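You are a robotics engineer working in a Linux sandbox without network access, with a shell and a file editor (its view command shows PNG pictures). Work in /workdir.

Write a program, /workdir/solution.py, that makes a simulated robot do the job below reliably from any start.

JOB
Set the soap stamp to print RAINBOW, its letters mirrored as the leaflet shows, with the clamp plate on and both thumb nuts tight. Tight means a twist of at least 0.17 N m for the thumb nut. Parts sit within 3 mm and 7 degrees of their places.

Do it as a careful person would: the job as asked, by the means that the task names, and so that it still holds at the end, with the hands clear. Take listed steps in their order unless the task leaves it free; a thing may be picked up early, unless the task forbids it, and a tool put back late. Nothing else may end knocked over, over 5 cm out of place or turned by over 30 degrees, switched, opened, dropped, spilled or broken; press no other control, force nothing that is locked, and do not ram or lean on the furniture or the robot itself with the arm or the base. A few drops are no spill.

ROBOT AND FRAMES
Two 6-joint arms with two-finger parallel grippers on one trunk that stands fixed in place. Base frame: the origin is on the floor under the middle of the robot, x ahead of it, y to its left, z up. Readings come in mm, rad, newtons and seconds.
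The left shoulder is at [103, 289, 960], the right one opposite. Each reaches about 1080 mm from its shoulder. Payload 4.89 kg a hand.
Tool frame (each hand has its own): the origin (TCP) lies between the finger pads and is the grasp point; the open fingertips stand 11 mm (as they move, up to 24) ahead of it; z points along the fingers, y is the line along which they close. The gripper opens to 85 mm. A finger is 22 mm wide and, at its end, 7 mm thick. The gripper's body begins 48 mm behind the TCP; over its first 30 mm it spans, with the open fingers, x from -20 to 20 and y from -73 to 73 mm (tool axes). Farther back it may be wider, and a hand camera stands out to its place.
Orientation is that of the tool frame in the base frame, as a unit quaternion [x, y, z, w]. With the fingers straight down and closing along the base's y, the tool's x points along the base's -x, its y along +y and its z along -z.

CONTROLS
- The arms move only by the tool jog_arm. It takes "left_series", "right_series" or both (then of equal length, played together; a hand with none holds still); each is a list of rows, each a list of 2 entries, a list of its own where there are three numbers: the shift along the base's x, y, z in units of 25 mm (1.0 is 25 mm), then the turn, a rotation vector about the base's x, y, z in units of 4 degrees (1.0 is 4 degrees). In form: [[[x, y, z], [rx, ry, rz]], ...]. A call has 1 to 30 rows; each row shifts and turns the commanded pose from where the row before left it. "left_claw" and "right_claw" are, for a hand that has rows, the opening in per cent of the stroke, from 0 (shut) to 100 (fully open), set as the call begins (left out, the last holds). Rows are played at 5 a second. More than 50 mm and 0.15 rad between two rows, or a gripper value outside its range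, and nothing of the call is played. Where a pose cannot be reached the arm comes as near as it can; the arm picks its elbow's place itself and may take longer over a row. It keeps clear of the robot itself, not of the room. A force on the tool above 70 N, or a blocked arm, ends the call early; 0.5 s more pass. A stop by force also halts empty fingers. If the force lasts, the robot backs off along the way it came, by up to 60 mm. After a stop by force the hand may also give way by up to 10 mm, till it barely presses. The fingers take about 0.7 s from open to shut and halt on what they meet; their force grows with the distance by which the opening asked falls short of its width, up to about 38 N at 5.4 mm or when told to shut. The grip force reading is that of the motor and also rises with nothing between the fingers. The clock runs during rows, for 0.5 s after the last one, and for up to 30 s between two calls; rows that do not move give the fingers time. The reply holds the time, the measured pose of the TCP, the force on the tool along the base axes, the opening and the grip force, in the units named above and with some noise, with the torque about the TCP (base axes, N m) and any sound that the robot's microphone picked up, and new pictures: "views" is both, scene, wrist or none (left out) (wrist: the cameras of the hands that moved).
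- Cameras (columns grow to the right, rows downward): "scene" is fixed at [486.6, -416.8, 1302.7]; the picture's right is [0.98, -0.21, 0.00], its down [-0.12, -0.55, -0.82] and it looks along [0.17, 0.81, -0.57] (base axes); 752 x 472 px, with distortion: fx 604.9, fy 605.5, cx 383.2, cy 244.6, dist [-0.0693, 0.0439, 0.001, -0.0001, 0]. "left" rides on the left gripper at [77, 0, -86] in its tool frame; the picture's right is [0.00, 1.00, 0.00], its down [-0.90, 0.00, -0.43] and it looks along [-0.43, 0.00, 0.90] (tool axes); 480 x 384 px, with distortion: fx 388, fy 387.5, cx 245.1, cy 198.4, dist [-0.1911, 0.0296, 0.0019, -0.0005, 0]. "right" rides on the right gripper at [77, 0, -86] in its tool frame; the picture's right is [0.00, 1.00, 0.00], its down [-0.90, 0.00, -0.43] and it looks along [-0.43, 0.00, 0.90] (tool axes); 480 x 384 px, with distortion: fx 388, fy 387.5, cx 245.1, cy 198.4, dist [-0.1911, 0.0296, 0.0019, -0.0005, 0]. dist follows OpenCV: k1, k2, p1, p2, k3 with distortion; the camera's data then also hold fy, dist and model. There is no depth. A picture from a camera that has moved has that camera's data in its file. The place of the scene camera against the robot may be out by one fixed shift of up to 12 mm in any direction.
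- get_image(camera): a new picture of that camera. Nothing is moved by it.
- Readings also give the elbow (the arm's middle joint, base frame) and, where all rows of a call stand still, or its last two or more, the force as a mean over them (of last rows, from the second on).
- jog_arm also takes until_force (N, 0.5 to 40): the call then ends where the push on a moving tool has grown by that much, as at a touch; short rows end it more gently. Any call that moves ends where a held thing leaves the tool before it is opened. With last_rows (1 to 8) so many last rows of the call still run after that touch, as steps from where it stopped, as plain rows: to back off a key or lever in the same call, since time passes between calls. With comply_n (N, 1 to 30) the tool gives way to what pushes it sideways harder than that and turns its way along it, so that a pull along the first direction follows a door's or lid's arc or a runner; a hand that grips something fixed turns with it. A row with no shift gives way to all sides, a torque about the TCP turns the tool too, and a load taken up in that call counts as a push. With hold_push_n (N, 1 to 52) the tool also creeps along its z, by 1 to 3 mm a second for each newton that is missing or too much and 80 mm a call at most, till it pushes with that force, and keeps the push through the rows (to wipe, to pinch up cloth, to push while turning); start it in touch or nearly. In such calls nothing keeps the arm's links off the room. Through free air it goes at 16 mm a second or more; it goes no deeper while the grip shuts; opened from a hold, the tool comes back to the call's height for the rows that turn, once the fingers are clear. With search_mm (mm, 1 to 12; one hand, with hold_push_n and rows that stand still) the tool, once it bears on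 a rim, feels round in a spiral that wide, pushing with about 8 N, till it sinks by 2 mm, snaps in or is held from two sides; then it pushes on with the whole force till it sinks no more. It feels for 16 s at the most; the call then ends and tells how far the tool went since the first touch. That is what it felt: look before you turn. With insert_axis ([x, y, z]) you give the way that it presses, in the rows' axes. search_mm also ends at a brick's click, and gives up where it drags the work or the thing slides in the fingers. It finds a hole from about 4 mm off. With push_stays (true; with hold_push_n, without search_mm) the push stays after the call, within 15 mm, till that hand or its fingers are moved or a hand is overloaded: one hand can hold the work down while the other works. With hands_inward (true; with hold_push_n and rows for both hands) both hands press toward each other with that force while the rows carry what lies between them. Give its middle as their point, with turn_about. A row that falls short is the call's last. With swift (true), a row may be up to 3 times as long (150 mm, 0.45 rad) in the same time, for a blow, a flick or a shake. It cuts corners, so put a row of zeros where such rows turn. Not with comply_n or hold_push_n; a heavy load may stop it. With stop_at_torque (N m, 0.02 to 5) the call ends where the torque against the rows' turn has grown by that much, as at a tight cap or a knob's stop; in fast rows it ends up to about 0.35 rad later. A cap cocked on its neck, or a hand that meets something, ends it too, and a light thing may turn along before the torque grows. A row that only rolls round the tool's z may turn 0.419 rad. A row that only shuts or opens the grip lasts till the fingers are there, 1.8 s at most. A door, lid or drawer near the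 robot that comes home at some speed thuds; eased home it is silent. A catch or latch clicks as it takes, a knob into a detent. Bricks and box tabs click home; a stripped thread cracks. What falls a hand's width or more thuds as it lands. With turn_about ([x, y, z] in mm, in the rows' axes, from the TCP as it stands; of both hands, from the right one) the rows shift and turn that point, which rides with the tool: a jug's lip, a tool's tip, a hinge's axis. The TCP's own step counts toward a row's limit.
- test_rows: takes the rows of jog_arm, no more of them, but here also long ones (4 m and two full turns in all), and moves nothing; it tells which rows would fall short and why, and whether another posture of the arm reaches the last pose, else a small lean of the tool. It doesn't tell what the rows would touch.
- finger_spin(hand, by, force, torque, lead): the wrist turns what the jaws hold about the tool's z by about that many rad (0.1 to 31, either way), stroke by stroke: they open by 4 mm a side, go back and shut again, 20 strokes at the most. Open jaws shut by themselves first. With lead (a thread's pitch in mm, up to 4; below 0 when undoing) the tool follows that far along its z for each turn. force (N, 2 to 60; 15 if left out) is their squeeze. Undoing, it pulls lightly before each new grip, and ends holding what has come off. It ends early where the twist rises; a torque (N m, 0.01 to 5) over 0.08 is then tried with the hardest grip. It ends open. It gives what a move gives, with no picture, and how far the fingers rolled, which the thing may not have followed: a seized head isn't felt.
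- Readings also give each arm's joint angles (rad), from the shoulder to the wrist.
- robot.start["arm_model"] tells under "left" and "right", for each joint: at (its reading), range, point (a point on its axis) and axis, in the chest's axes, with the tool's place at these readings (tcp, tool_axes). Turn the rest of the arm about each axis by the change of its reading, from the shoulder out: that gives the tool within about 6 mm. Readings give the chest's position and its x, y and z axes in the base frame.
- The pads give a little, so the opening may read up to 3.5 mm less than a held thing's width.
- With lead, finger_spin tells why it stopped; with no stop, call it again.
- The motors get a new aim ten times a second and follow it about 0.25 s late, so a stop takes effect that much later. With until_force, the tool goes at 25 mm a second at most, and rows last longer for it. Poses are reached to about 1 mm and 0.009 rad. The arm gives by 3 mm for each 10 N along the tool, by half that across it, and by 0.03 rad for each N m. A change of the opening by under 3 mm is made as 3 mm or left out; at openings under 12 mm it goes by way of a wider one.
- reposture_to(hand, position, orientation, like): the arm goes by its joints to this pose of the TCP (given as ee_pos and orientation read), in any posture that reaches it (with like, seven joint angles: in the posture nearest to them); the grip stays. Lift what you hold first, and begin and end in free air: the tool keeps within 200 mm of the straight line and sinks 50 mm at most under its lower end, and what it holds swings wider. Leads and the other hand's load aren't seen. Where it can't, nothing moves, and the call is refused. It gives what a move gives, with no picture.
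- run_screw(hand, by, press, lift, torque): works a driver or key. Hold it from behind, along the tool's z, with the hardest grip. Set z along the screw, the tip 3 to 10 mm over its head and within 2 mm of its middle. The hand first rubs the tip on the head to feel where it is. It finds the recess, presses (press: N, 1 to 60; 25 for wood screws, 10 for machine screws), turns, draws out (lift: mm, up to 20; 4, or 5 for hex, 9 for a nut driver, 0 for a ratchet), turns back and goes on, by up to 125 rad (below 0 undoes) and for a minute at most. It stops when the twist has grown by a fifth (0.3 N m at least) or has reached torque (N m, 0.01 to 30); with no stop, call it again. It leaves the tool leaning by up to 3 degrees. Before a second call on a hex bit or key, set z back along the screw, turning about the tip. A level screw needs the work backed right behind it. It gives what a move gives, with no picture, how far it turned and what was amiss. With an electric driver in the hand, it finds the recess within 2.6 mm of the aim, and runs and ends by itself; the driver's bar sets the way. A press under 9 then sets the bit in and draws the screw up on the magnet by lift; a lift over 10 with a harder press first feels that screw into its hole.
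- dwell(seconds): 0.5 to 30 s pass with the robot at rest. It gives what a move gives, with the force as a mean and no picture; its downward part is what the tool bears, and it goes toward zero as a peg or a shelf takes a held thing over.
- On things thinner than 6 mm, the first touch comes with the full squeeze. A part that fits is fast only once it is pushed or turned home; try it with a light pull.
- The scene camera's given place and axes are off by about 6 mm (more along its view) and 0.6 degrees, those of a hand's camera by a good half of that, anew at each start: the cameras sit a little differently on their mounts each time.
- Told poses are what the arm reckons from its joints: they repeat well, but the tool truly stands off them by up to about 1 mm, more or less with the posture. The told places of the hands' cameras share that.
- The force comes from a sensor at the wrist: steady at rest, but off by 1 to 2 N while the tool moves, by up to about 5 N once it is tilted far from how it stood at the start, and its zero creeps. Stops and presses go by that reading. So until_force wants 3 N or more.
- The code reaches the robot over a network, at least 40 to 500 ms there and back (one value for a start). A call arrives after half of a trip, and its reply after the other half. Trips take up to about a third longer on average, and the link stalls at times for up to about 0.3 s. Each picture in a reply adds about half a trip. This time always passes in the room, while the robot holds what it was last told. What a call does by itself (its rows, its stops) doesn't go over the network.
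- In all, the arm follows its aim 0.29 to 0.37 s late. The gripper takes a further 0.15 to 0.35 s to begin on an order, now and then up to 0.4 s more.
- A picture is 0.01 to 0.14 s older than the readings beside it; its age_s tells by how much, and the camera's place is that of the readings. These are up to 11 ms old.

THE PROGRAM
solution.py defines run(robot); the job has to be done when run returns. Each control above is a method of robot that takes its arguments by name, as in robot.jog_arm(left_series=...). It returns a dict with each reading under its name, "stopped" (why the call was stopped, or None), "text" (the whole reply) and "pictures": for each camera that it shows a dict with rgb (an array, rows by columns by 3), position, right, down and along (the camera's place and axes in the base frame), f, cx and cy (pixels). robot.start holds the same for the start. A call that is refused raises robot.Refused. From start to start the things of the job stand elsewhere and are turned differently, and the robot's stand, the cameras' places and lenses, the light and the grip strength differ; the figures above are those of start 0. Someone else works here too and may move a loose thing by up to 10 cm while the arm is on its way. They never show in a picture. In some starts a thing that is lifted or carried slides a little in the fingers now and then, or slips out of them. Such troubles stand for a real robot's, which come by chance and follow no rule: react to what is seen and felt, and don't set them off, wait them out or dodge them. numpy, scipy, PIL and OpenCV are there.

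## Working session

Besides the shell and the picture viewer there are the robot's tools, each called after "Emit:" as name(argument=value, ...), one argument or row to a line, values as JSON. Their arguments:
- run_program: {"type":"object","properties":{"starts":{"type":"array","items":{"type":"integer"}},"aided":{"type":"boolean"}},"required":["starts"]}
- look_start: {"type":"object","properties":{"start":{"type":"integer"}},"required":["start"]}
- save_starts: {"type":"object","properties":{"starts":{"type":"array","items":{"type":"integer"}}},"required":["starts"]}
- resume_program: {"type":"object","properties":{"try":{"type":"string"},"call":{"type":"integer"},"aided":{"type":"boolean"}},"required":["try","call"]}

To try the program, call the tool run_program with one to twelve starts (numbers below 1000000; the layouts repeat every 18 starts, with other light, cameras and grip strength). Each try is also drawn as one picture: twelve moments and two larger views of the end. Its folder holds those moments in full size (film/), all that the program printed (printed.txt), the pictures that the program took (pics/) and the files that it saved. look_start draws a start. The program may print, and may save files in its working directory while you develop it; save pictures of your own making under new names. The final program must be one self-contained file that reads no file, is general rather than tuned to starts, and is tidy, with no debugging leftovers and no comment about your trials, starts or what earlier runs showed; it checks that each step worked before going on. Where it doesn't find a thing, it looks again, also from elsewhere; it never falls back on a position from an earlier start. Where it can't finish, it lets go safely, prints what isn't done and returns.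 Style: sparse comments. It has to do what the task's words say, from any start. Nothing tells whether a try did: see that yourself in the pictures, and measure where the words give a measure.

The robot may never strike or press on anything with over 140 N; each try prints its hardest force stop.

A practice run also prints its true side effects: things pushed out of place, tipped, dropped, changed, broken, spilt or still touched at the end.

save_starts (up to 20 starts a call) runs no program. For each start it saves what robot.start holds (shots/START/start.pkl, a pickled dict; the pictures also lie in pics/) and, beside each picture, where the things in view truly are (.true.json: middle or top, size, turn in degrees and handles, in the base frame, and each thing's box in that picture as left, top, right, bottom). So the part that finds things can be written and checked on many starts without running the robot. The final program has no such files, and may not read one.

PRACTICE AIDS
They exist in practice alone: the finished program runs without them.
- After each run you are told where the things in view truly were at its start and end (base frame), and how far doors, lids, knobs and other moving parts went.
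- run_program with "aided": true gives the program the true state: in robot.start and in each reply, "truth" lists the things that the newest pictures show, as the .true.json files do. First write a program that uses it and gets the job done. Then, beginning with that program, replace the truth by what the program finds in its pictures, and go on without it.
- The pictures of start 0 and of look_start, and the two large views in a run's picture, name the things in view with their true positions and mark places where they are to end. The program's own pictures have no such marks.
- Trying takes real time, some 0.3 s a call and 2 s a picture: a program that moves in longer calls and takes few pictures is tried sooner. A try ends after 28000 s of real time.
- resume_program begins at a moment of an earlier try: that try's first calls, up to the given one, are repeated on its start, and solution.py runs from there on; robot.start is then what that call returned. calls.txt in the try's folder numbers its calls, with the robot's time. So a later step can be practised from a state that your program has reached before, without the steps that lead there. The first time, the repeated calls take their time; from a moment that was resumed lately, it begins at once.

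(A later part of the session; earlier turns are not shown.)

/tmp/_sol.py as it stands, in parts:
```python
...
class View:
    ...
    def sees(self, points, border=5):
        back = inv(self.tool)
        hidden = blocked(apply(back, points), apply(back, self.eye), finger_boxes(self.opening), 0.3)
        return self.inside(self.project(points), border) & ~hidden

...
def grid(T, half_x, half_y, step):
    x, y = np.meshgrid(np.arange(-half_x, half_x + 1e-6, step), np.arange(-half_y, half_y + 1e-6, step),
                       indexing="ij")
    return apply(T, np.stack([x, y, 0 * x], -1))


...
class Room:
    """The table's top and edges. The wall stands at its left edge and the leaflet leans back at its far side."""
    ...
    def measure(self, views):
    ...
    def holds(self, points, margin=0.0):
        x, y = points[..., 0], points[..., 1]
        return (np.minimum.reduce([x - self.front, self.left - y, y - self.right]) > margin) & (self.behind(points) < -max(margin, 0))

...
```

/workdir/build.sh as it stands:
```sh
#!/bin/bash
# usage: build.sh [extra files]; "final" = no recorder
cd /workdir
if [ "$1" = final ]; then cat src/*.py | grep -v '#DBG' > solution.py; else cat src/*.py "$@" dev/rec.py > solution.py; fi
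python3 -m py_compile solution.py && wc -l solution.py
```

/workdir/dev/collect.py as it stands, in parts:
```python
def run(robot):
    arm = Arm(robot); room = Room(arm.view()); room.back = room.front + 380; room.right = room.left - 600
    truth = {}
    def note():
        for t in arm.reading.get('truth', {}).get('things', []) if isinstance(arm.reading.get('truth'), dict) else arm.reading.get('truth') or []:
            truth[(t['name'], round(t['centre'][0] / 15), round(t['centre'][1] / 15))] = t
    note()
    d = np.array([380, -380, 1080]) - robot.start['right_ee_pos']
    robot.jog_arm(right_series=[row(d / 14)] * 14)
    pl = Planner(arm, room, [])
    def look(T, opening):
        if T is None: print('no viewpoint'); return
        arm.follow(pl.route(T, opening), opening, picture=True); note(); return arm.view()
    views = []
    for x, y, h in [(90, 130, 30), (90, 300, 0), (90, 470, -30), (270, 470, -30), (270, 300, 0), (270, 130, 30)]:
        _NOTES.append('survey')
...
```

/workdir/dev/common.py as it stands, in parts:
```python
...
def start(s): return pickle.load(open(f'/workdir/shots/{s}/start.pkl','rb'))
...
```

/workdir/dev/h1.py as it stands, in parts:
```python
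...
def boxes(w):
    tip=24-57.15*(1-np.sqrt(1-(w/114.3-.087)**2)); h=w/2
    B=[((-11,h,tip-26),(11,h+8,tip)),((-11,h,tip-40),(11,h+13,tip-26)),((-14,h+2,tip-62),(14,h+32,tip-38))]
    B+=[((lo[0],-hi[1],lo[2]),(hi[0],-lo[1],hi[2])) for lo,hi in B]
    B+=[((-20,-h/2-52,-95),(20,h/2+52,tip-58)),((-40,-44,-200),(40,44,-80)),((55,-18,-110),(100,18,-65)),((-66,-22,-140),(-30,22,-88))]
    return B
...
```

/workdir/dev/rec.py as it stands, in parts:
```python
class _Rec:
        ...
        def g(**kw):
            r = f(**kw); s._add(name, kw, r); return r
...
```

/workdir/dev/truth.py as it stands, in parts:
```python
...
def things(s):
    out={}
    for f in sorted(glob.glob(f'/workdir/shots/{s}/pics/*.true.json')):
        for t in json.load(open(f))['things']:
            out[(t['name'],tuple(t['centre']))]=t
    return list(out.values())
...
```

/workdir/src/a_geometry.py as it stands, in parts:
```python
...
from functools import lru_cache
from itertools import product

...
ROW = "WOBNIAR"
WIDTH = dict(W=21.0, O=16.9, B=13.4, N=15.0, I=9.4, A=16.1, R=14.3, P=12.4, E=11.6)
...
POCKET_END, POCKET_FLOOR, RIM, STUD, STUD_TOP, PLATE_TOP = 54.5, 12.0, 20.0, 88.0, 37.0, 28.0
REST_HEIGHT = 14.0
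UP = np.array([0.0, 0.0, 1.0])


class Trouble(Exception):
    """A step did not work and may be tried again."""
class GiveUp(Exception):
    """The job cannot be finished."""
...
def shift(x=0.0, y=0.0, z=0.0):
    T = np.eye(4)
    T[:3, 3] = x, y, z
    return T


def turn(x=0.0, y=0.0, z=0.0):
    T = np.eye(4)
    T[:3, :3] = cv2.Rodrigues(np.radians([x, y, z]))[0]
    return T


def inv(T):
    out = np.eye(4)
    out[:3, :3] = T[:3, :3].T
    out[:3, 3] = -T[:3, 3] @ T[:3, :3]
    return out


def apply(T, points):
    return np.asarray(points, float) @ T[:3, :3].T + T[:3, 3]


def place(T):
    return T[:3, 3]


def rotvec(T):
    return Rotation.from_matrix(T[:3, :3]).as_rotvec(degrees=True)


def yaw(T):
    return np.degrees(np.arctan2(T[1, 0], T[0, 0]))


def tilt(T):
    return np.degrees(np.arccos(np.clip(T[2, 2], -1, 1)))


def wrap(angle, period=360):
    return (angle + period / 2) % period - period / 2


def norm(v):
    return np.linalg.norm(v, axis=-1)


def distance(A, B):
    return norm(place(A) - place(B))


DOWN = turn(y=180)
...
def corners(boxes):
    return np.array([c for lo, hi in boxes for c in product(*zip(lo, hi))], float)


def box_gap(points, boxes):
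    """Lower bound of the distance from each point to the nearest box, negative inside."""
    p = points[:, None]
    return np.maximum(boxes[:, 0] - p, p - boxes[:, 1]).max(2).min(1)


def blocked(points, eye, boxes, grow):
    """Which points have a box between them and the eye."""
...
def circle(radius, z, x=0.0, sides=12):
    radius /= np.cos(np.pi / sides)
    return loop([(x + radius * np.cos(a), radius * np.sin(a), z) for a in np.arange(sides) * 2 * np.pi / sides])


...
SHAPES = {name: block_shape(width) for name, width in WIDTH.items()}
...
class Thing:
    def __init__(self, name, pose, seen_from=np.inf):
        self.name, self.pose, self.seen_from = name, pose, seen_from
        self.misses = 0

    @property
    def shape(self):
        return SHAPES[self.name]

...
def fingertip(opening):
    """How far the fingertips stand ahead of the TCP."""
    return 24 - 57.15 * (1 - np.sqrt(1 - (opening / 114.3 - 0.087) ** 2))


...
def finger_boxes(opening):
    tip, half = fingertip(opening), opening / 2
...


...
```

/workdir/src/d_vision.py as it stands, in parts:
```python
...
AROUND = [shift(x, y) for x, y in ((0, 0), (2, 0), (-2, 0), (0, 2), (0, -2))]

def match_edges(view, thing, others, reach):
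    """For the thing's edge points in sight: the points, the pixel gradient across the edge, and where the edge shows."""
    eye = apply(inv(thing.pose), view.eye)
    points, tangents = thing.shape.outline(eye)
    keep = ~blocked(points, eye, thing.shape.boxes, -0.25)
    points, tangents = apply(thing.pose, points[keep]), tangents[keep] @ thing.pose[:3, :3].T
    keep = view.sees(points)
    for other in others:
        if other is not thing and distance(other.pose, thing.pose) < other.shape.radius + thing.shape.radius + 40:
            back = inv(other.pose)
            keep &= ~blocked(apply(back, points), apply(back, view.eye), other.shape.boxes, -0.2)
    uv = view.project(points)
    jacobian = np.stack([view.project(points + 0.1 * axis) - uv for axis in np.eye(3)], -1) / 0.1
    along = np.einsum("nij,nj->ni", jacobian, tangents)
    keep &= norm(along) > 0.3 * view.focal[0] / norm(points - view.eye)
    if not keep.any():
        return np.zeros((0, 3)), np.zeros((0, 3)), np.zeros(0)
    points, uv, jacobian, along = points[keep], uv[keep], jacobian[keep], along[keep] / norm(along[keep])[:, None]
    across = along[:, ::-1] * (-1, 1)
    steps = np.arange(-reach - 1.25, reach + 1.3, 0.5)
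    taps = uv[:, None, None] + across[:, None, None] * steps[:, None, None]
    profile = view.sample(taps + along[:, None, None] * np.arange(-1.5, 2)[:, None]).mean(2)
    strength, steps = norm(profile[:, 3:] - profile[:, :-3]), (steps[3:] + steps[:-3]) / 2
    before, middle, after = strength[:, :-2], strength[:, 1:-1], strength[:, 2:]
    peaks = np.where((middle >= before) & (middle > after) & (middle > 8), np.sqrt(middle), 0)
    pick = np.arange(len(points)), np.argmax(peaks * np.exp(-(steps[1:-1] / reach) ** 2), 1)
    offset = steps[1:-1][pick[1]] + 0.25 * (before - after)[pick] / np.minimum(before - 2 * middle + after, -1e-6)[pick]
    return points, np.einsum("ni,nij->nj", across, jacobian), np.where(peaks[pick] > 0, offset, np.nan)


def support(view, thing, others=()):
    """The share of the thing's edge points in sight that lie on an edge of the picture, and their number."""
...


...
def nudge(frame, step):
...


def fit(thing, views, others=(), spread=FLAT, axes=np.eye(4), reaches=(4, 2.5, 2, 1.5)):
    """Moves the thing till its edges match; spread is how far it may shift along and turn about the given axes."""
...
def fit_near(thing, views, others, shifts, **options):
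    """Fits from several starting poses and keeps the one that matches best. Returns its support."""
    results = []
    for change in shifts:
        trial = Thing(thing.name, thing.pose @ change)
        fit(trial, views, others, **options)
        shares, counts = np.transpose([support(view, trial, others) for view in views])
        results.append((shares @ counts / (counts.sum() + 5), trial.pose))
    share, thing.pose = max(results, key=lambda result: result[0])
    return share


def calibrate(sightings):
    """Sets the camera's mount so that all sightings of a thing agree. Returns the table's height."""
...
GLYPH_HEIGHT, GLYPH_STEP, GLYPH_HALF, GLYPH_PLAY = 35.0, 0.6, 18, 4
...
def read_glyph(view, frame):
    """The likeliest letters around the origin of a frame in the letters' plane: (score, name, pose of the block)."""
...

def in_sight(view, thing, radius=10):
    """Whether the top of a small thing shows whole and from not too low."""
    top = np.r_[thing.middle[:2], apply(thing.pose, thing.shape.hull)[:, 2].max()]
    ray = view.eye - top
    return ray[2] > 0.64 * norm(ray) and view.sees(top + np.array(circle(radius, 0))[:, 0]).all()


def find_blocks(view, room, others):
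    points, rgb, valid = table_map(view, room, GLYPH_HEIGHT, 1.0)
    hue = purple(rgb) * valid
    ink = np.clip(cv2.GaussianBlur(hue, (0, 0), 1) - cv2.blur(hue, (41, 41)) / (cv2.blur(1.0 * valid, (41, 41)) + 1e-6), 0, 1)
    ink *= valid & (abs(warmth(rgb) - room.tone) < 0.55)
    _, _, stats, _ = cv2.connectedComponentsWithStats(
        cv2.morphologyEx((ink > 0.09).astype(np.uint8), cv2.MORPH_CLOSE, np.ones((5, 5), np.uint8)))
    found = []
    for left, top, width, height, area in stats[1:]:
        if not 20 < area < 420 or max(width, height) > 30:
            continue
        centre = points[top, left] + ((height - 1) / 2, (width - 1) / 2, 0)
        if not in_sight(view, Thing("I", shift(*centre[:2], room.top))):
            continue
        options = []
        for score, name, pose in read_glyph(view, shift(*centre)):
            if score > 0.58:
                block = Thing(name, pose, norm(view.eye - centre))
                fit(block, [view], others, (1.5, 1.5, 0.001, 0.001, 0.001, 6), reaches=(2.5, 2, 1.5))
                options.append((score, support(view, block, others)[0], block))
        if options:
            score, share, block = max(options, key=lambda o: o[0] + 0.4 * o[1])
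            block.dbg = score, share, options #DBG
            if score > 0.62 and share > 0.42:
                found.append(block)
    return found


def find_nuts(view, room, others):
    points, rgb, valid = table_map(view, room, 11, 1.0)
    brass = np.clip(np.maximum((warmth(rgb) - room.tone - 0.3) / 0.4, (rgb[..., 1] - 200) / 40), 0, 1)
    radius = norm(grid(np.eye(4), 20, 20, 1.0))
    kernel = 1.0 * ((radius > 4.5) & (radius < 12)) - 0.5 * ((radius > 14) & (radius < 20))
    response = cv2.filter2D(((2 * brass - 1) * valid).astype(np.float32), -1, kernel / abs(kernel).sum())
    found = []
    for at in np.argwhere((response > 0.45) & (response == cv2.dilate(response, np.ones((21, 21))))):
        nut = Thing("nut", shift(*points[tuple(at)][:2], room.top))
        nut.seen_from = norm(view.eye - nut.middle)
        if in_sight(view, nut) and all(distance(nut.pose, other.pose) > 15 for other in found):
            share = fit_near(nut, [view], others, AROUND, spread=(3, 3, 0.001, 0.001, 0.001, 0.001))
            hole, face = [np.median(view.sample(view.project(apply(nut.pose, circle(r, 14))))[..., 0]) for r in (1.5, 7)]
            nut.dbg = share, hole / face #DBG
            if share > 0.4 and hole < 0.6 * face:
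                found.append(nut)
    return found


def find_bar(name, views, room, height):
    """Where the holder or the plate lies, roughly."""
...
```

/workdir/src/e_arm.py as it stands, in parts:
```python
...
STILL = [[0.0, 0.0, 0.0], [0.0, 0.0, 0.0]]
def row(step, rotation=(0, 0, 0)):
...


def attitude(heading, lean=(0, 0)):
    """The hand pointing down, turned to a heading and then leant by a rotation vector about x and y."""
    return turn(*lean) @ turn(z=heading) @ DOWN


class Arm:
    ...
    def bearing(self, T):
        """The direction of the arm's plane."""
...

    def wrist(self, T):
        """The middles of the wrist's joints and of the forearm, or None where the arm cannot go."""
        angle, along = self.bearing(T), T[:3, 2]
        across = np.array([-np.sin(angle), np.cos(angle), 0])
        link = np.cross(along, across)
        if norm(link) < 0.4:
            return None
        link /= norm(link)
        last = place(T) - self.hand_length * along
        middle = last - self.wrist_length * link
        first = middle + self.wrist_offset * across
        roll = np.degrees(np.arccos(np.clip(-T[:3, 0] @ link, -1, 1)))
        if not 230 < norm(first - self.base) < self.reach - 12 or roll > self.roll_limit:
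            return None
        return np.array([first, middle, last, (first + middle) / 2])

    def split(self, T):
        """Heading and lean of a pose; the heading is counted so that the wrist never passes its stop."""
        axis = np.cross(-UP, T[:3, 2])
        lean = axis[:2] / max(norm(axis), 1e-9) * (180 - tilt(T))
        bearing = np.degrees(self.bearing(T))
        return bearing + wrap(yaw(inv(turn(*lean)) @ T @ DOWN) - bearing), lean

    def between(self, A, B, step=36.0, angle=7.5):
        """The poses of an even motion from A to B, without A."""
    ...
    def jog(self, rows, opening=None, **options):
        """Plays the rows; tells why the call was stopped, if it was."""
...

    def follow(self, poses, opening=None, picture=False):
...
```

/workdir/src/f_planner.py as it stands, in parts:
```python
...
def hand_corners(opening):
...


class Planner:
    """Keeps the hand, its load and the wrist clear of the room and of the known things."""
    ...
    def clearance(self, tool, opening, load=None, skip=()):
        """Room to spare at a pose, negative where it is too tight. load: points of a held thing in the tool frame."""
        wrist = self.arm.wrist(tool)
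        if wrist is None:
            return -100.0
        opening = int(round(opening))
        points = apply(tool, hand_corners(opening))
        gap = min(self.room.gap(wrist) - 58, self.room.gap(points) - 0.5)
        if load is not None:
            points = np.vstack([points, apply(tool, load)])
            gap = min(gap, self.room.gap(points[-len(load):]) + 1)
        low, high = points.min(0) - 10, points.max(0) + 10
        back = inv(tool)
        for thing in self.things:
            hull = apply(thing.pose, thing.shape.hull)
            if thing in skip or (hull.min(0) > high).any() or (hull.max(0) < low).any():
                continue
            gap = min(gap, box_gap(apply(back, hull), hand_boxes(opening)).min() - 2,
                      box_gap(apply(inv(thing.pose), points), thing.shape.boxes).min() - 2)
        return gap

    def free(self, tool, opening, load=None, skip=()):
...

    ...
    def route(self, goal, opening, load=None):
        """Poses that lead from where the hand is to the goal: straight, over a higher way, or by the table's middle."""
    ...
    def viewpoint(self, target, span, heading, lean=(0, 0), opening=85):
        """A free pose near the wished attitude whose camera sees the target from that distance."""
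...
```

```bash
cd /workdir; python3 - <<'E'
s=open('src/e_arm.py').read()
a=s.index("    def wrist("); b=s.index("    def split(")
s=s[:a]+'''    def wrist(self, T):
        """The middles of the wrist's joints, and the slack that is left to the arm's limits."""
        angle, along = self.bearing(T), T[:3, 2]
        across = np.array([-np.sin(angle), np.cos(angle), 0])
        link = np.cross(along, across)
        bend = norm(link)
        link /= max(bend, 1e-6)
        last = place(T) - self.hand_length * along
        middle = last - self.wrist_length * link
        first = middle + self.wrist_offset * across
        roll = np.degrees(np.arccos(np.clip(-T[:3, 0] @ link, -1, 1)))
        stretch = norm(first - self.base)
        slack = min(self.reach - 12 - stretch, stretch - 230, self.roll_limit - roll, 100 * (bend - 0.45))
        return np.array([first, middle, last]), slack

'''+s[b:]
s+='''
    def feel(self, stops, force, step):
        """Moves through the poses in steps of that size till it touches something; tells whether it did."""
        poses = [self.pose]
        for T in stops:
            poses += self.between(poses[-1], T, step, 4)
        rows = [row(place(B) - place(A), rotvec(B @ inv(A))) for A, B in zip(poses, poses[1:])]
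        return self.push(rows, force)

    def push(self, rows, force):
        for first in range(0, len(rows), 28):
            stopped = self.jog(rows[first:first + 28] + [STILL] * 2, until_force=force)
            if stopped and "as was asked" not in stopped:
                raise Trouble(f"a move was stopped: {stopped}")
            if stopped:
                return True
        return False

    def lower(self, depth, force=4.0, step=1.5):
        count = max(1, int(np.ceil(depth / step)))
        return self.push([row(-UP * round(depth) / count)] * count, force)

    def settle(self, goal, point, weights, tolerance, tilts=(-0.5, 0, 0.5)):
        """Brings a point of the tool frame to where the goal has it.

        The arm aims in whole mm and half degrees, so small tilts make up the rest, and each correction
        ends with a short drop, which loads the joints as the way down will. weights: 2 x 2, on the level error.
        """
        target = apply(goal, point)
        for _ in range(5):
            now = self.pose
            error, twist = target - apply(now, point), rotvec(goal @ inv(now))
            if norm(weights @ error[:2]) < tolerance and abs(error[2]) < 1 and abs(twist[2]) < 0.4 and norm(twist) < 1.3:
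                return
            options = []
            for extra in product(tilts, tilts, [0]):
                rotation = np.round(2 * twist) / 2 + extra
                step = target - place(now) - apply(turn(*rotation), now[:3, :3] @ point)
                cost = norm(weights @ (step - np.round(step))[:2]) ** 2 + 0.05 * norm(rotation - twist) ** 2
                options.append((cost, np.round(step), rotation))
            _, step, rotation = min(options, key=lambda option: option[0])
            if self.jog([row(step + 3 * UP, rotation), STILL, row(-3 * UP), STILL]):
                raise Trouble(f"a move was stopped: {self.reading['stopped']}")

    def set_opening(self, opening):
        self.jog([STILL], opening)
        if abs(self.opening - opening) > 2 and self.reading["left_gripper_force"] < 25:
            self.jog([STILL] * 3)
'''
open('src/e_arm.py','w').write(s)
s=open('src/f_planner.py').read()
s=s.replace('''        wrist = self.arm.wrist(tool)
        if wrist is None:
            return -100.0
        opening = int(round(opening))
        points = apply(tool, hand_corners(opening))
        gap = min(self.room.gap(wrist) - 58, self.room.gap(points) - 0.5)
''','''        wrist, slack = self.arm.wrist(tool)
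        opening = int(round(opening))
        points = apply(tool, hand_corners(opening))
        gap = min(slack, self.room.gap(wrist) - 58, self.room.gap(points) - 0.5)
        if gap < -30:
            return gap
''')
open('src/f_planner.py','w').write(s)
s=open('src/d_vision.py').read()
a=s.index("def in_sight("); b=s.index("def find_blocks(")
s=s[:a]+'''def in_sight(view, thing, others, radius=10):
    """Whether the top of a small thing shows whole and from not too low."""
    top = np.r_[thing.middle[:2], apply(thing.pose, thing.shape.hull)[:, 2].max()]
    ray = view.eye - top
    return (ray[2] > 0.64 * norm(ray) and view.sees(top + np.array(circle(radius, 0))[:, 0]).all()
            and not hidden(top[None], view, thing, others, radius - 10)[0])


'''+s[b:]
s=s.replace('''    keep = view.sees(points)
    for other in others:
        if other is not thing and distance(other.pose, thing.pose) < other.shape.radius + thing.shape.radius + 40:
            back = inv(other.pose)
            keep &= ~blocked(apply(back, points), apply(back, view.eye), other.shape.boxes, -0.2)
''','''    keep = view.sees(points) & ~hidden(points, view, thing, others, -0.3)
''')
s=s.replace('''def match_edges(''','''def hidden(points, view, thing, others, grow):
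    """Which points of a thing lie behind another thing."""
    behind = np.zeros(len(points), bool)
    for other in others:
        if other is not thing and distance(other.pose, thing.pose) < other.shape.radius + thing.shape.radius + 80:
            back = inv(other.pose)
            behind |= blocked(apply(back, points), apply(back, view.eye), other.shape.boxes, grow)
    return behind


def match_edges(''')
s=s.replace("room.top))):\n            continue","room.top)), others):\n            continue").replace("in_sight(view, nut) and","in_sight(view, nut, others) and")
s=s.replace('''    results = []
    for change in shifts:
        trial = Thing(thing.name, thing.pose @ change)
        fit(trial, views, others, **options)
        shares, counts = np.transpose([support(view, trial, others) for view in views])
        results.append((shares @ counts / (counts.sum() + 5), trial.pose))
''','''    results, start = [], thing.pose
    for change in shifts:
        thing.pose = start @ change
        fit(thing, views, others, **options)
        shares, counts = np.transpose([support(view, thing, others) for view in views])
        results.append((shares @ counts / (counts.sum() + 5), thing.pose))
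''')
open('src/d_vision.py','w').write(s)
s=open('src/a_geometry.py').read()
s=s.replace("        self.misses = 0\n","        self.misses, self.seen_in = 0, None\n")
open('src/a_geometry.py','w').write(s)
E
cat > src/g_scene.py <<'E'


# What is known about the things

def nearest_half_turn(pose, heading):
    """The pose of a thing that looks the same from both ends, taken the way round that is nearer to the heading."""
    return pose @ turn(z=180) if abs(wrap(yaw(pose) - heading)) > 90 else pose


class Scene:
    def __init__(self, view):
        self.room = Room(view)
        self.things, self.mounted, self.sightings = [], [], []
        self.holder = self.plate = None

    @property
    def loose(self):
        return [t for t in self.things if t.name not in ("holder", "plate", "rest") and t not in self.mounted]

    def known(self, name):
        return [t for t in self.things if t.name == name and not t.misses and t not in self.mounted]

    def learn(self, views):
        """Measures the table, calibrates the camera and lists the things from a first round of views."""
        for _ in range(2):
            self.room.measure(views)
            self.things.clear()
            self.sightings.clear()
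            for view in views:
                self.observe(view, [])
            self.recalibrate()
        for name in ("holder", "plate"):
            self.locate(name, views)
        for thing in self.loose:
            if thing.misses or thing.seen_in and not in_sight(thing.seen_in, thing, self.things):
                self.things.remove(thing)

    def recalibrate(self):
        if len(self.sightings) > 12:
            top = calibrate(self.sightings)
            for thing in self.things:
                thing.pose = shift(z=top - self.room.top) @ thing.pose
            self.room.top = top

    def observe(self, view, held):
        """Brings the list of loose blocks and nuts up to date."""
        loose = self.loose
        fixed = [t for t in self.things if t not in loose and not t.misses] + held
        unseen = list(loose)
        for found in find_blocks(view, self.room, fixed) + find_nuts(view, self.room, fixed):
            thing = min((t for t in unseen if (t.name == "nut") == (found.name == "nut")),
                        key=lambda t: distance(t.pose, found.pose), default=None)
            if thing is None or distance(thing.pose, found.pose) > 14:
                thing = found
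                self.things.append(thing)
            else:
                unseen.remove(thing)
            if found.seen_from < thing.seen_from + 40 or distance(thing.pose, found.pose) > 4:
                thing.name, thing.pose, thing.seen_from = found.name, found.pose, found.seen_from
            thing.misses, thing.seen_in = 0, view
            self.sightings.append((thing.number, view.told, apply(inv(view.pose), found.middle),
                                   found.middle[2] - self.room.top))
        for thing in unseen:
            if in_sight(view, thing, self.things + held, 15):
                thing.misses += 1
                if thing.misses > 1:
                    self.things.remove(thing)

    def locate(self, name, views):
        """Looks for the holder or the plate anywhere in the views."""
        score, pose = find_bar(name, views, self.room, 12 if name == "holder" else 16)
        options = []
        for height in (0,) if name == "holder" else (REST_HEIGHT, 0):
            bar = Thing(name, shift(z=height) @ pose)
            options.append((fit_near(bar, views, [], AROUND, reaches=(8, 6, 4, 2.5, 2, 1.5)), height, bar.pose))
        share, height, pose = max(options, key=lambda option: option[0])
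        print("locate", name, round(score, 2), round(share, 2), height, place(pose), round(yaw(pose), 1)) #DBG
        if score < 0.4 or share < 0.5:
            return
        if getattr(self, name) is None:
            setattr(self, name, Thing(name, pose @ turn(z=180 * (yaw(pose) > 0))))
        bar = getattr(self, name)
        self.put(bar, nearest_half_turn(pose, yaw(bar.pose)))
        if height:
            self.things[:] = [t for t in self.things if t.name != "rest"] + [Thing("rest", shift(z=-height) @ pose)]

    def put(self, thing, pose):
        """Notes where a thing is; what is mounted goes with the holder."""
        if thing is self.holder:
            for part in self.mounted:
                part.pose = pose @ inv(thing.pose) @ part.pose
        thing.pose, thing.misses = pose, 0
        if thing not in self.things:
            self.things.append(thing)

    def refit(self, bar, view, held):
        """Measures the holder or the plate again near its known place."""
        trial = Thing(bar.name, bar.pose)
        others = [t for t in self.things if t is not bar] + held
        share = fit_near(trial, [view], others, AROUND[:1], spread=(1, 1, 0.001, 0.001, 0.001, 1))
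        print("  refit", bar.name, round(share, 2), support(view, trial, others)[1], place(inv(bar.pose) @ trial.pose)[:2], round(yaw(inv(bar.pose) @ trial.pose), 2)) #DBG
        if share < 0.5:
            bar.misses += 1
            raise Trouble(f"the {bar.name} is not where it was")
        self.put(bar, trial.pose)

    def check_letter(self, block, view):
        """Measures a letter in the holder again; tells whether it shows at its place."""
        for score, name, pose in read_glyph(view, block.pose @ shift(z=GLYPH_HEIGHT)):
            change = inv(block.pose) @ pose
            twist = wrap(yaw(change), 180 if name in "NI" else 1 if name == "O" else 360)
            if name == block.name and score > 0.55 and abs(twist) <= 10:
                block.dbg = round(score, 2), place(change)[:2] #DBG
                block.pose = block.pose @ shift(change[0, 3])
                return True
        return False
E
cat > src/h_grasps.py <<'E'


# Grasps

HOVER = shift(z=-60)
LIFT = shift(z=56)


class Grasp:
    """The tool's pose in a thing's frame, the width that the fingers meet, and the opening to come with."""

    def __init__(self, name, pose, point, heading, lean, width, margin):
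        self.width, self.opening = width, width + 12
        tool = pose @ shift(*point) @ turn(z=heading) @ turn(y=lean) @ DOWN
        tool = tool @ shift(-6 * np.clip(-tool[2, 0] / 0.6, -1, 1), 0, 8 - fingertip(width))
        lowest = apply(tool, corners(finger_boxes(width)[:2]))[:, 2].min()
        floor = apply(pose, SHAPES[name].hull)[:, 2].min() + margin
        self.tool = inv(pose) @ shift(z=max(0, floor - lowest)) @ tool


def slope(tool):
    return 180 - tilt(tool)


def fitting_grasps(name, pose):
    """The grasps with which a thing can go straight to its place, best first."""
    if name in WIDTH:
        # The fingers keep off the side that faces the letters set before.
        return [Grasp(name, pose, (max(0, 12.5 - WIDTH[name] / 2), 0, 22), heading, 0, 18, 2)
                for heading in (0, 180) if tilt(pose) < 5]
    if name == "nut":
        return [Grasp(name, pose, (0, 0, 12), heading - yaw(pose), 0, 25, 4)
                for heading in range(0, 360, 30) if tilt(pose) < 5]
    options = product((0, 20, -20, 40, -40), (0, 180), (0, 10, -10, 20, -20, 30, -30))
    width, margin = (40, 1.5) if name == "plate" else (48, 3)
    return [Grasp(name, pose, (x, 0, 8), heading, lean, width, margin)
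            for x, heading, lean in sorted(options, key=lambda o: abs(o[0]) + abs(o[2]))]


def moving_grasps(name, pose):
    """The grasps with which a thing can be taken elsewhere, the most upright first."""
    if name in WIDTH:
        grasps = [Grasp(name, pose, (0, 0, 22), heading, lean, WIDTH[name] if heading % 180 else 18, 1.5)
                  for heading, lean in product(range(0, 360, 90), range(-90, 91, 9))]
    elif name == "nut":
        grasps = [Grasp(name, pose, (0, 0, 10), heading, lean, 25, 2.5)
                  for heading, lean in product(range(0, 360, 30), range(-45, 46, 9))]
    else:
        return fitting_grasps(name, pose)
    grasps = [g for g in grasps if slope(pose @ g.tool) < 57 and abs((pose @ g.tool)[2, 1]) < 0.2]
    return sorted(grasps, key=lambda g: round(slope(pose @ g.tool)))
E
cat > src/i_job.py <<'E'


# The job

SWEEP = [(90, 130, 40), (90, 300, 0), (90, 470, -40), (270, 470, -40), (270, 300, 0), (270, 130, 40)]


class Job:
    def __init__(self, robot):
        self.robot, self.arm = robot, Arm(robot)
        self.scene = Scene(self.arm.view())
        self.room = self.scene.room
        self.planner = Planner(self.arm, self.room, self.scene.things)
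        self.held = self.grip = self.grasp = None
        self.row_end = -POCKET_END

    # Moving and looking

    def load(self):
        """The held thing, in a list, at its present pose."""
        if self.held is None:
            return []
        self.held.pose = self.arm.pose @ self.grip
        return [self.held]

    def go(self, tool, opening=None, picture=False):
        load = apply(self.grip, self.held.shape.hull) if self.held else None
        poses = self.planner.route(tool, self.arm.opening if opening is None else opening, load)
        self.arm.follow(poses, opening, picture)
        self.check_grip()

    def rise(self, height):
        self.arm.follow(self.arm.between(self.arm.pose, shift(z=height) @ self.arm.pose, 15))
        self.check_grip()

    def look(self, tool, opening=None):
        self.go(tool, opening, picture=True)
        view = self.arm.view()
        self.scene.observe(view, self.load())
        return view

    def look_at(self, target, span, heading):
        tool = self.planner.viewpoint(target, span, heading)
        if tool is None:
            raise Trouble("no free place to look from")
        return self.look(tool, 85)

    def sweep(self, swing=0):
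        return [((self.room.front + x, self.room.left - y, self.room.top), heading + swing) for x, y, heading in SWEEP]

    def survey(self):
        self.robot.jog_arm(right_series=[row((np.array([380, -380, 1080]) - self.robot.start["right_ee_pos"]) / 16)] * 16)
        self.room.back, self.room.slant, self.room.right = self.room.front + 340, 0, self.room.left - 600
        views = []
        for target, heading in self.sweep():
            self.go(self.planner.viewpoint(target, 310, heading), 85, picture=True)
            views.append(self.arm.view())
        self.scene.learn(views)
        print("room", {k: round(float(v), 2) for k, v in self.room.__dict__.items()}, calibrate.dbg) #DBG
        print([(t.name, *place(t.pose)[:2].round().astype(int).tolist(), round(yaw(t.pose))) for t in self.scene.things]) #DBG

    def find(self, name):
        """The thing of that name. If it isn't known, it is looked for, first near where it was and then all over."""
        scene = self.scene
        lost = [t for t in scene.things if t.name == name and t not in scene.mounted]
        plan = [(np.r_[t.middle[:2], self.room.top], heading) for t in lost[-1:] for heading in (0, -70)]
        plan += self.sweep() + self.sweep(50) + self.sweep(-50)
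        while not scene.known(name):
            if not plan:
                raise GiveUp(f"the {title(name)} was not found")
            target, heading = plan.pop(0)
            view = self.look_at(target, 300, heading)
            if name in ("holder", "plate"):
                scene.locate(name, [view])
        return min(scene.known(name), key=lambda t: t.seen_from)

    # Taking and setting down

    def check_grip(self):
        if self.held and abs(self.arm.opening - self.grasp.width) > 3.5:
            raise Trouble(f"the {title(self.held.name)} left the fingers")

    def reachable(self, thing, pose, grasp):
        tool = pose @ grasp.tool
        return all(self.planner.free(T, grasp.opening, skip=[thing])
                   for T in (tool, tool @ HOVER, LIFT @ tool, tool @ shift(z=-15), tool @ shift(z=-30)))

    def direct_grasp(self, thing, pose, goal):
        """A grasp that is free at the pose and at the goal, with the least turning of the hand."""
        heading = self.arm.split(self.arm.pose)[0]
        options = fitting_grasps(thing.name, pose)
        if thing.name not in ("holder", "plate"):
            options.sort(key=lambda g: abs(self.arm.split(pose @ g.tool)[0] - heading))
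        skip = [thing, self.scene.holder] + self.scene.mounted
        for grasp in options:
            there = self.goal_for(thing, goal, grasp) @ grasp.tool
            if self.reachable(thing, pose, grasp) and all(
                    self.planner.free(T, grasp.opening, skip=skip) for T in (there, LIFT @ there)):
                return grasp
        return None

    def goal_for(self, thing, goal, grasp):
        if thing.name == "nut":
            return shift(*place(goal)) @ attitude(0) @ inv(grasp.tool)
        return goal

    def spots(self, thing, count=8):
        """Free places on the table, the nearest first."""
        room, others = self.room, [t for t in self.scene.things if t is not thing]
        points = grid(shift(room.front + 190, room.left - 300, room.top), 160, 260, 20).reshape(-1, 3)
        points = points[room.holds(points, 45)]
        space = np.min([box_gap(apply(inv(t.pose), points + 6 * UP), t.shape.boxes) for t in others], 0)
        points = points[np.argsort(norm(points - thing.middle) + 6 * np.maximum(0, thing.shape.radius + 20 - space))]
        found = []
        for point in points:
            if len(found) < count and all(self.planner.clearance(shift(*point + 100 * UP) @ attitude(heading), 40) > 8
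                                          for heading in (-90, 0, 90)):
                found.append(shift(*point))
        return found

    def regrasp(self, thing, goal):
        """A grasp and a pose on the table, from where the thing can be taken better."""
        spots = self.spots(thing)
        for grasp in moving_grasps(thing.name, thing.pose):
            if self.reachable(thing, thing.pose, grasp):
                for spot, swing in product(spots, (0, 45, -45, 90, -90, 135, -135, 180)):
                    pose = spot @ turn(z=yaw(thing.pose) + swing)
                    if self.reachable(thing, pose, grasp) and self.direct_grasp(thing, pose, goal):
                        return grasp, pose
        raise Trouble(f"the {title(thing.name)} cannot be reached")

    def plan(self, thing, goal):
        grasp = self.direct_grasp(thing, thing.pose, goal)
        return (grasp, None) if grasp else self.regrasp(thing, goal)

    def fetch(self, name, goal):
        """Takes up the thing in a grasp that suits its goal, setting it down once on the way if need be."""
        for _ in range(6):
            thing = self.find(name)
            grasp, spot = self.plan(thing, goal)
            view = self.look(thing.pose @ grasp.tool @ HOVER, grasp.opening)
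            if name in ("holder", "plate"):
                self.scene.refit(thing, view, [])
            elif thing.seen_in is not view or thing.name != name:
                thing.misses = 1
                raise Trouble(f"the {title(name)} is not where it was")
            grasp, spot = self.plan(thing, goal)
            offset = inv(self.arm.pose) @ thing.pose @ grasp.tool @ HOVER
            if norm(place(offset)) > 12 or norm(rotvec(offset)) > 15 or abs(grasp.opening - self.arm.opening) > 4:
                continue
            self.take(thing, grasp)
            if spot is None:
                return
            self.set_down(spot)
        raise Trouble(f"no good grasp of the {title(name)}")

    def take(self, thing, grasp):
        tool = thing.pose @ grasp.tool
        print("take", thing.name, place(thing.pose), round(yaw(thing.pose)), "heading, lean", self.arm.split(tool), "t", self.arm.reading["time_s"]) #DBG
        if self.arm.feel([tool @ shift(z=-45), tool], 7, 5):
            thing.misses = 1
            raise Trouble(f"the hand touched something on its way to the {title(thing.name)}")
        self.arm.set_opening(0)
        self.held, self.grasp, self.grip = thing, grasp, inv(self.arm.pose) @ thing.pose
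        self.grip[1, 3] -= apply(self.grip, thing.shape.boxes[0].mean(0) * UP)[1]
        self.grip = self.square(self.grip)
        self.scene.things.remove(thing)
        self.check_grip()
        self.rise(LIFT[2, 3])

    def square(self, grip):
        """The pads turn a thing till its faces lie flat on them."""
        if self.held.name == "nut":
            return grip
        axis = grip[:3, np.argmax(abs(grip[1, :2]))]
        frame = shift(*apply(grip, self.held.shape.boxes[0].mean(0) * UP))
        return nudge(frame, np.r_[0, 0, 0, np.degrees(np.cross(axis, (0, np.sign(axis[1]), 0)))]) @ grip

    def measure_grip(self, view):
        """Finds how the thing sits in the fingers now."""
        thing, tool = self.load()[0], self.arm.pose
        options = dict(spread=(3, 0.7, 1, 0.001, 5, 0.001), axes=tool)
        before = self.grip
        share = fit_near(thing, [view], [], AROUND[:1], **options)
        change = inv(tool) @ thing.pose @ inv(before)
        print("  grip", thing.name, round(share, 2), support(view, thing)[1], apply(inv(tool), thing.middle) - apply(before, thing.shape.boxes[0].mean(0) * UP), rotvec(change)) #DBG
        self.grip = inv(tool) @ thing.pose

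    def release(self):
        thing = self.load()[0]
        self.arm.set_opening(self.grasp.opening - 2)
        self.held = None
        self.scene.things.append(thing)
        return thing

    def set_down(self, pose):
        self.measure_grip(self.look(LIFT @ pose @ inv(self.grip)))
        tool = pose @ inv(self.grip)
        if self.arm.feel([shift(z=45) @ tool, shift(z=5) @ tool], 6, 5) or not self.arm.lower(10):
            raise Trouble(f"the {title(self.held.name)} did not come to stand on the table")
        thing = self.release()
        thing.pose, thing.number = shift(z=self.room.top - thing.pose[2, 3]) @ thing.pose, next(NUMBERS)
        self.arm.follow(self.arm.between(self.arm.pose, self.arm.pose @ HOVER, 15))

    # The steps

    def height(self):
        """Of the held thing over the holder's underside."""
        return (inv(self.scene.holder.pose) @ self.load()[0].pose)[2, 3]

    def aim(self, seat, height, side=0):
        """Looks at the held thing and the holder from above the seat, which is a pose in the holder's frame."""
        holder = self.scene.holder
        self.go(holder.pose @ shift(0, side, height - seat[2, 3]) @ seat @ inv(self.grip), picture=True)
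        view = self.arm.view()
        self.measure_grip(view)
        self.scene.refit(holder, view, self.load())

    def sink(self, seat, clear, offsets, weights, tolerance, tilts=(-0.5, 0, 0.5)):
        """Lowers the held thing from a clear height onto its seat, trying the offsets in turn where it is held up."""
        holder = self.scene.holder
        weights = np.diag(weights) @ holder.pose[:2, :2].T
        for x, y in offsets:
            goal = holder.pose @ shift(x, y, clear - seat[2, 3]) @ seat @ inv(self.grip)
            self.arm.settle(goal, place(self.grip), weights, tolerance, tilts)
            before = place(inv(holder.pose @ seat) @ self.load()[0].pose) #DBG
            touched = self.arm.lower(self.height() - seat[2, 3] + 4)
            print("  sink", (x, y), before, touched, place(inv(holder.pose @ seat) @ self.load()[0].pose), self.arm.force @ holder.pose[:3, :3]) #DBG
            if touched and self.height() < seat[2, 3] + 1.8:
                return
            self.rise(round(clear - self.height()))
        raise Trouble(f"the {title(self.held.name)} did not go in")

    def set_letter(self, name):
        holder, width = self.find("holder"), WIDTH[name]
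        gap = min(3, (POCKET_END - self.row_end - width) / 2)
        seat = shift(self.row_end + gap + width / 2, 0, POCKET_FLOOR)
        self.fetch(name, holder.pose @ seat)
        self.aim(seat, 58)
        if self.arm.feel([holder.pose @ shift(z=11) @ seat @ inv(self.grip)], 5, 3):
            raise Trouble(f"the {title(name)} touched something above the pocket")
        view = self.arm.view()
        self.measure_grip(view)
        self.scene.refit(holder, view, self.load())
        self.sink(seat, RIM + 2, [(0, 0), (0, 0.6), (0, -0.6), (0.7, 0), (0.7, 1.2), (0.7, -1.2)], (0.3, 1), 0.25)
        if name != ROW[-1]:
            self.close_up(gap)
        block = self.release()
        x = (inv(holder.pose) @ block.pose)[0, 3]
        block.pose = holder.pose @ shift(x, 0, POCKET_FLOOR)
        self.scene.mounted.append(block)
        self.go(LIFT @ self.arm.pose, picture=True)
        view = self.arm.view()
        self.scene.refit(holder, view, [])
        ok = self.scene.check_letter(block, view)
        print("letter", name, ok, getattr(block, "dbg", 0), round(x - width / 2 - self.row_end, 2), round((inv(holder.pose) @ block.pose)[0, 3] - width / 2 - self.row_end, 2)) #DBG
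        self.row_end += width

    def close_up(self, gap):
        """Slides the held letter along the pocket till it meets the row."""
        along = self.scene.holder.pose[:3, 0]
        self.arm.jog([row(UP - along * max(0, round(gap - 2)))] + [STILL] * 3)
        rest = self.arm.force @ along
        for _ in range(5):
            self.arm.jog([row(-along)] + [STILL] * 3)
            print("  slide", place(inv(self.scene.holder.pose) @ self.load()[0].pose) - (self.row_end + WIDTH[self.held.name] / 2, 0, 12), self.arm.force @ self.scene.holder.pose[:3, :3]) #DBG
            if self.arm.force @ along - rest > 1.3:
                return

    def set_plate(self):
        holder, plate = self.find("holder"), self.find("plate")
        plate.pose = nearest_half_turn(plate.pose, yaw(holder.pose))
        seat = shift(z=RIM)
        self.fetch("plate", holder.pose @ seat)
        self.aim(seat, 66, 55 * np.sign((inv(holder.pose) @ plate.pose)[1, 3]))
        self.go(holder.pose @ shift(z=60) @ inv(self.grip))
        self.sink(seat, 51, [(0, 0), (0, 0.7), (0, -0.7), (0.9, 0), (-0.9, 0)], (1, 1), 0.45, (0,))
        self.release().pose = holder.pose @ seat
        self.scene.mounted.append(plate)
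        self.go(LIFT @ self.arm.pose, picture=True)

    def set_nut(self, stud):
        holder = self.find("holder")
        self.fetch("nut", holder.pose @ shift(stud, 0, PLATE_TOP))
        seat = inv(holder.pose) @ self.goal_for(self.held, holder.pose @ shift(stud, 0, 33.6), self.grasp)
        self.aim(seat, 58)
        if self.arm.feel([holder.pose @ shift(z=8) @ seat @ inv(self.grip)], 5, 3):
            raise Trouble("the nut touched something above the stud")
        self.sink(seat, STUD_TOP + 3, [(0, 0), (1, 0), (-1, 0), (0, 1), (0, -1)], (1, 1), 0.4)
        nut = self.load()[0]
        for _ in range(6):
            self.arm.reading = reply = self.robot.finger_spin(hand="left", by=25, force=15, torque=0.3, lead=1.0)
            print("  spin", reply["stopped"], reply.get("fingers rolled"), round(self.height(), 1), self.arm.split(self.arm.pose)) #DBG
            if "torque" in (reply["stopped"] or ""):
                break
        self.held = None
        nut.pose = holder.pose @ shift(stud, 0, PLATE_TOP)
        self.scene.things.append(nut)
        self.scene.mounted.append(nut)
        self.rise(LIFT[2, 3])

    def work(self):
        self.survey()
        for name in ROW:
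            self.attempt(self.set_letter, name)
            self.scene.recalibrate()
        self.attempt(self.set_plate)
        for stud in (-STUD, STUD):
            self.attempt(self.set_nut, stud)
        self.look_at(self.scene.holder.middle, 230, 0)

    def attempt(self, step, *arguments):
        for _ in range(4):
            try:
                return step(*arguments)
            except Trouble as trouble:
                print("trouble:", trouble, self.arm.reading["time_s"], place(self.arm.pose), self.arm.opening)
                if self.held:
                    self.robot.get_image(camera="left")
                    self.held = None
                    self.rise(60)
                    self.look_at(place(self.arm.pose) * (1, 1, 0) + (0, 0, 740), 250, 0)
                    raise GiveUp("held")
                self.rise(40)
        raise GiveUp("too many")


def title(name):
    return f"letter {name}" if name in WIDTH else name


def run(robot):
    try:
        Job(robot).work()
    except GiveUp as reason:
        print("not finished:", reason)
E
python3 - <<'E'
s=open('/workdir/src/a_geometry.py').read()
s=s.replace("from itertools import product","from itertools import count, product").replace("UP = np.array([0.0, 0.0, 1.0])","UP = np.array([0.0, 0.0, 1.0])\nNUMBERS = count()")
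s=s.replace("        self.misses, self.seen_in = 0, None\n","        self.misses, self.seen_in, self.number = 0, None, next(NUMBERS)\n")
open('/workdir/src/a_geometry.py','w').write(s)
E
./build.sh
```

```text
1362 solution.py
```

Emit:
run_program(
  starts=[37],
)

```text
start 37: the program ran to its end; ended at 365 s after 157 calls; force stops 0; side effects: st e tipped; st e on the floor; st e was pushed out of place; picture: runs/012_start37/film.png
truly, at the start (base frame, mm): stamp holder middle [738.0, 106.0, 758.0], turned -90.0 degrees; w letter block middle [674.0, 110.0, 758.0], turned 6.0 degrees; o letter block middle [641.0, -4.0, 758.0], turned 28.0 degrees; b letter block middle [665.0, 49.0, 758.0], turned -106.0 degrees; n letter block middle [696.0, 391.0, 758.0], turned -102.0 degrees; i letter block middle [827.0, 314.0, 758.0], turned -97.0 degrees; a letter block middle [880.0, 252.0, 758.0], turned 176.0 degrees; r letter block middle [642.0, 254.0, 758.0], turned 169.0 degrees; clamp plate middle [822.0, 125.0, 758.0], turned -98.0 degrees; thumb nut middle [693.0, 286.0, 747.0], turned 120.0 degrees; thumb nut middle [723.0, 342.0, 747.0], turned 70.0 degrees; lid middle [867.0, -150.0, 845.0], turned -20.0 degrees; e letter block middle [636.0, 158.0, 758.0], turned -88.0 degrees; purple dye bottle middle [867.0, -150.0, 805.0], turned -20.0 degrees; lid middle [918.0, -112.0, 845.0], turned -40.0 degrees; p letter block middle [643.0, 346.0, 758.0], turned -87.0 degrees
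truly, at the end (base frame, mm): stamp holder middle [738.0, 106.0, 758.0], turned -90.0 degrees; w letter block middle [738.0, 150.0, 770.0], turned -90.0 degrees; o letter block middle [738.0, 130.0, 770.0], turned -90.0 degrees; b letter block middle [737.0, 115.0, 770.0], turned -90.0 degrees; n letter block middle [737.0, 101.0, 770.0], turned -90.0 degrees; i letter block middle [738.0, 88.0, 770.0], turned -90.0 degrees; a letter block middle [738.0, 75.0, 770.0], turned -90.0 degrees; r letter block middle [738.0, 59.0, 770.0], turned -91.0 degrees; clamp plate middle [738.0, 106.0, 764.0], turned -90.0 degrees; thumb nut middle [723.0, 342.0, 747.0], turned 70.0 degrees; plate rest middle [822.0, 125.0, 747.0], turned -98.0 degrees; p letter block middle [643.0, 346.0, 758.0], turned -87.0 degrees; leaflet middle [1069.0, 268.0, 873.0], turned -96.0 degrees; lid middle [918.0, -112.0, 845.0], turned -40.0 degrees; red dye bottle middle [918.0, -112.0, 805.0], turned -40.0 degrees; lid middle [867.0, -150.0, 845.0], turned -20.0 degrees
-0.12]
  slide [ 0.39 -0.31  0.63] [ 3.79 -0.16  0.12]
  refit holder 0.7 256 [-0.24  0.02] -0.0
letter N True (0.72, array([ 1.8, -0.6])) 0.39 2.19
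take I [827.36 314.65 740.03] -97 heading, lean (np.float64(-96.86374831973639), array([-0.,  0.])) t 203.3
  grip I 0.78 68 [-0.65  0.71  0.14] [-0.    0.12 -0.  ]
  refit holder 0.67 192 [-0.5   0.18] -0.12
  grip I 0.71 68 [ 0.58 -0.29  0.33] [0.   2.01 0.  ]
  refit holder 0.61 177 [ 0.27 -0.12] 0.02
  sink (0, 0) [-0.06 -0.19  9.94] True [ 0.09  0.17 -0.67] [-0.1 -0.2  1.2]
  slide [ 0.53  0.19 -0.16] [ 0.15 -0.31  0.01]
  slide [ 0.24  0.08 -0.18] [ 1.31 -0.34 -0.01]
  refit holder 0.69 232 [ 0.33 -0.35] -0.01
letter I True (0.6, array([1.8, 0. ])) 0.24 2.04
take A [880.34 252.19 739.89] 175 heading, lean (np.float64(-4.731339420435942), array([ 0., -0.])) t 238.2
  grip A 0.73 30 [-0.53  0.06  0.37] [-0.   -0.97  0.  ]
  refit holder 0.71 142 [ 0.26 -0.1 ] 0.15
  grip A 0.72 49 [0.07 0.42 0.05] [0.   0.02 0.  ]
  refit holder 0.69 124 [0.1  0.06] -0.17
  sink (0, 0) [ 0.15 -0.58 10.2 ] True [ 0.25 -0.68 -0.6 ] [-0.1 -0.3  1.1]
  slide [ 1.2  -0.45  0.3 ] [ 0.07 -0.29 -0.04]
  slide [ 0.21 -1.06  0.2 ] [ 0.3  -0.24 -0.14]
  slide [ 0.   -0.77  0.3 ] [ 1.44 -0.59  0.13]
  slide [-0.13 -0.91  0.58] [ 4.07 -0.13 -0.02]
  refit holder 0.66 257 [-0.29 -0.28] 0.25
letter A True (0.93, array([1.2, 0.6])) -0.13 1.07
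take R [642.31 254.44 739.9 ] 167 heading, lean (np.float64(-13.019124696040208), array([ 0., -0.])) t 283.4
  grip R 0.69 30 [-0.22 -0.24  0.51] [-0.    0.28  0.  ]
  refit holder 0.67 126 [0.19 0.04] -0.0
  grip R 0.71 44 [-0.3  -0.27  0.37] [-0.    0.31  0.  ]
  refit holder 0.73 120 [0.07 0.53] -0.24
  sink (0, 0) [-0.02 -0.16  9.91] True [ 0.29  0.36 -1.22] [ 0.11 -1.2   1.3 ]
  refit holder 0.65 230 [0.08 0.01] 0.17
letter R True (0.87, array([0.6, 0. ])) 1.74 2.34
  refit plate 0.73 271 [-0.43 -0.16] 0.13
take plate [822.32 125.55 753.74] -98 heading, lean (np.float64(-98.31535105133187), array([ 0., -0.])) t 319.4
  grip plate 0.68 186 [-0.54  0.09  1.23] [0.   0.09 0.  ]
  refit holder 0.63 175 [ 0.04 -0.26] 0.37
  sink (0, 0) [ 0.08 -0.28 30.57] True [ 0.24  0.39 -1.03] [ 0.3 -0.1  0.5]
take nut [693.29 286.58 739.74] 0 heading, lean (np.float64(-89.99999999999999), array([-0., -0.])) t 345.1
  grip nut 0.65 44 [-1.03 -0.05 -0.12] [-0.   -1.74  0.  ]
  refit holder 0.81 75 [-0.04 -0.07] -0.2
trouble: the nut touched something above the stud 361.0 [738.  194.2 801.1] 23.2
not finished: held
```

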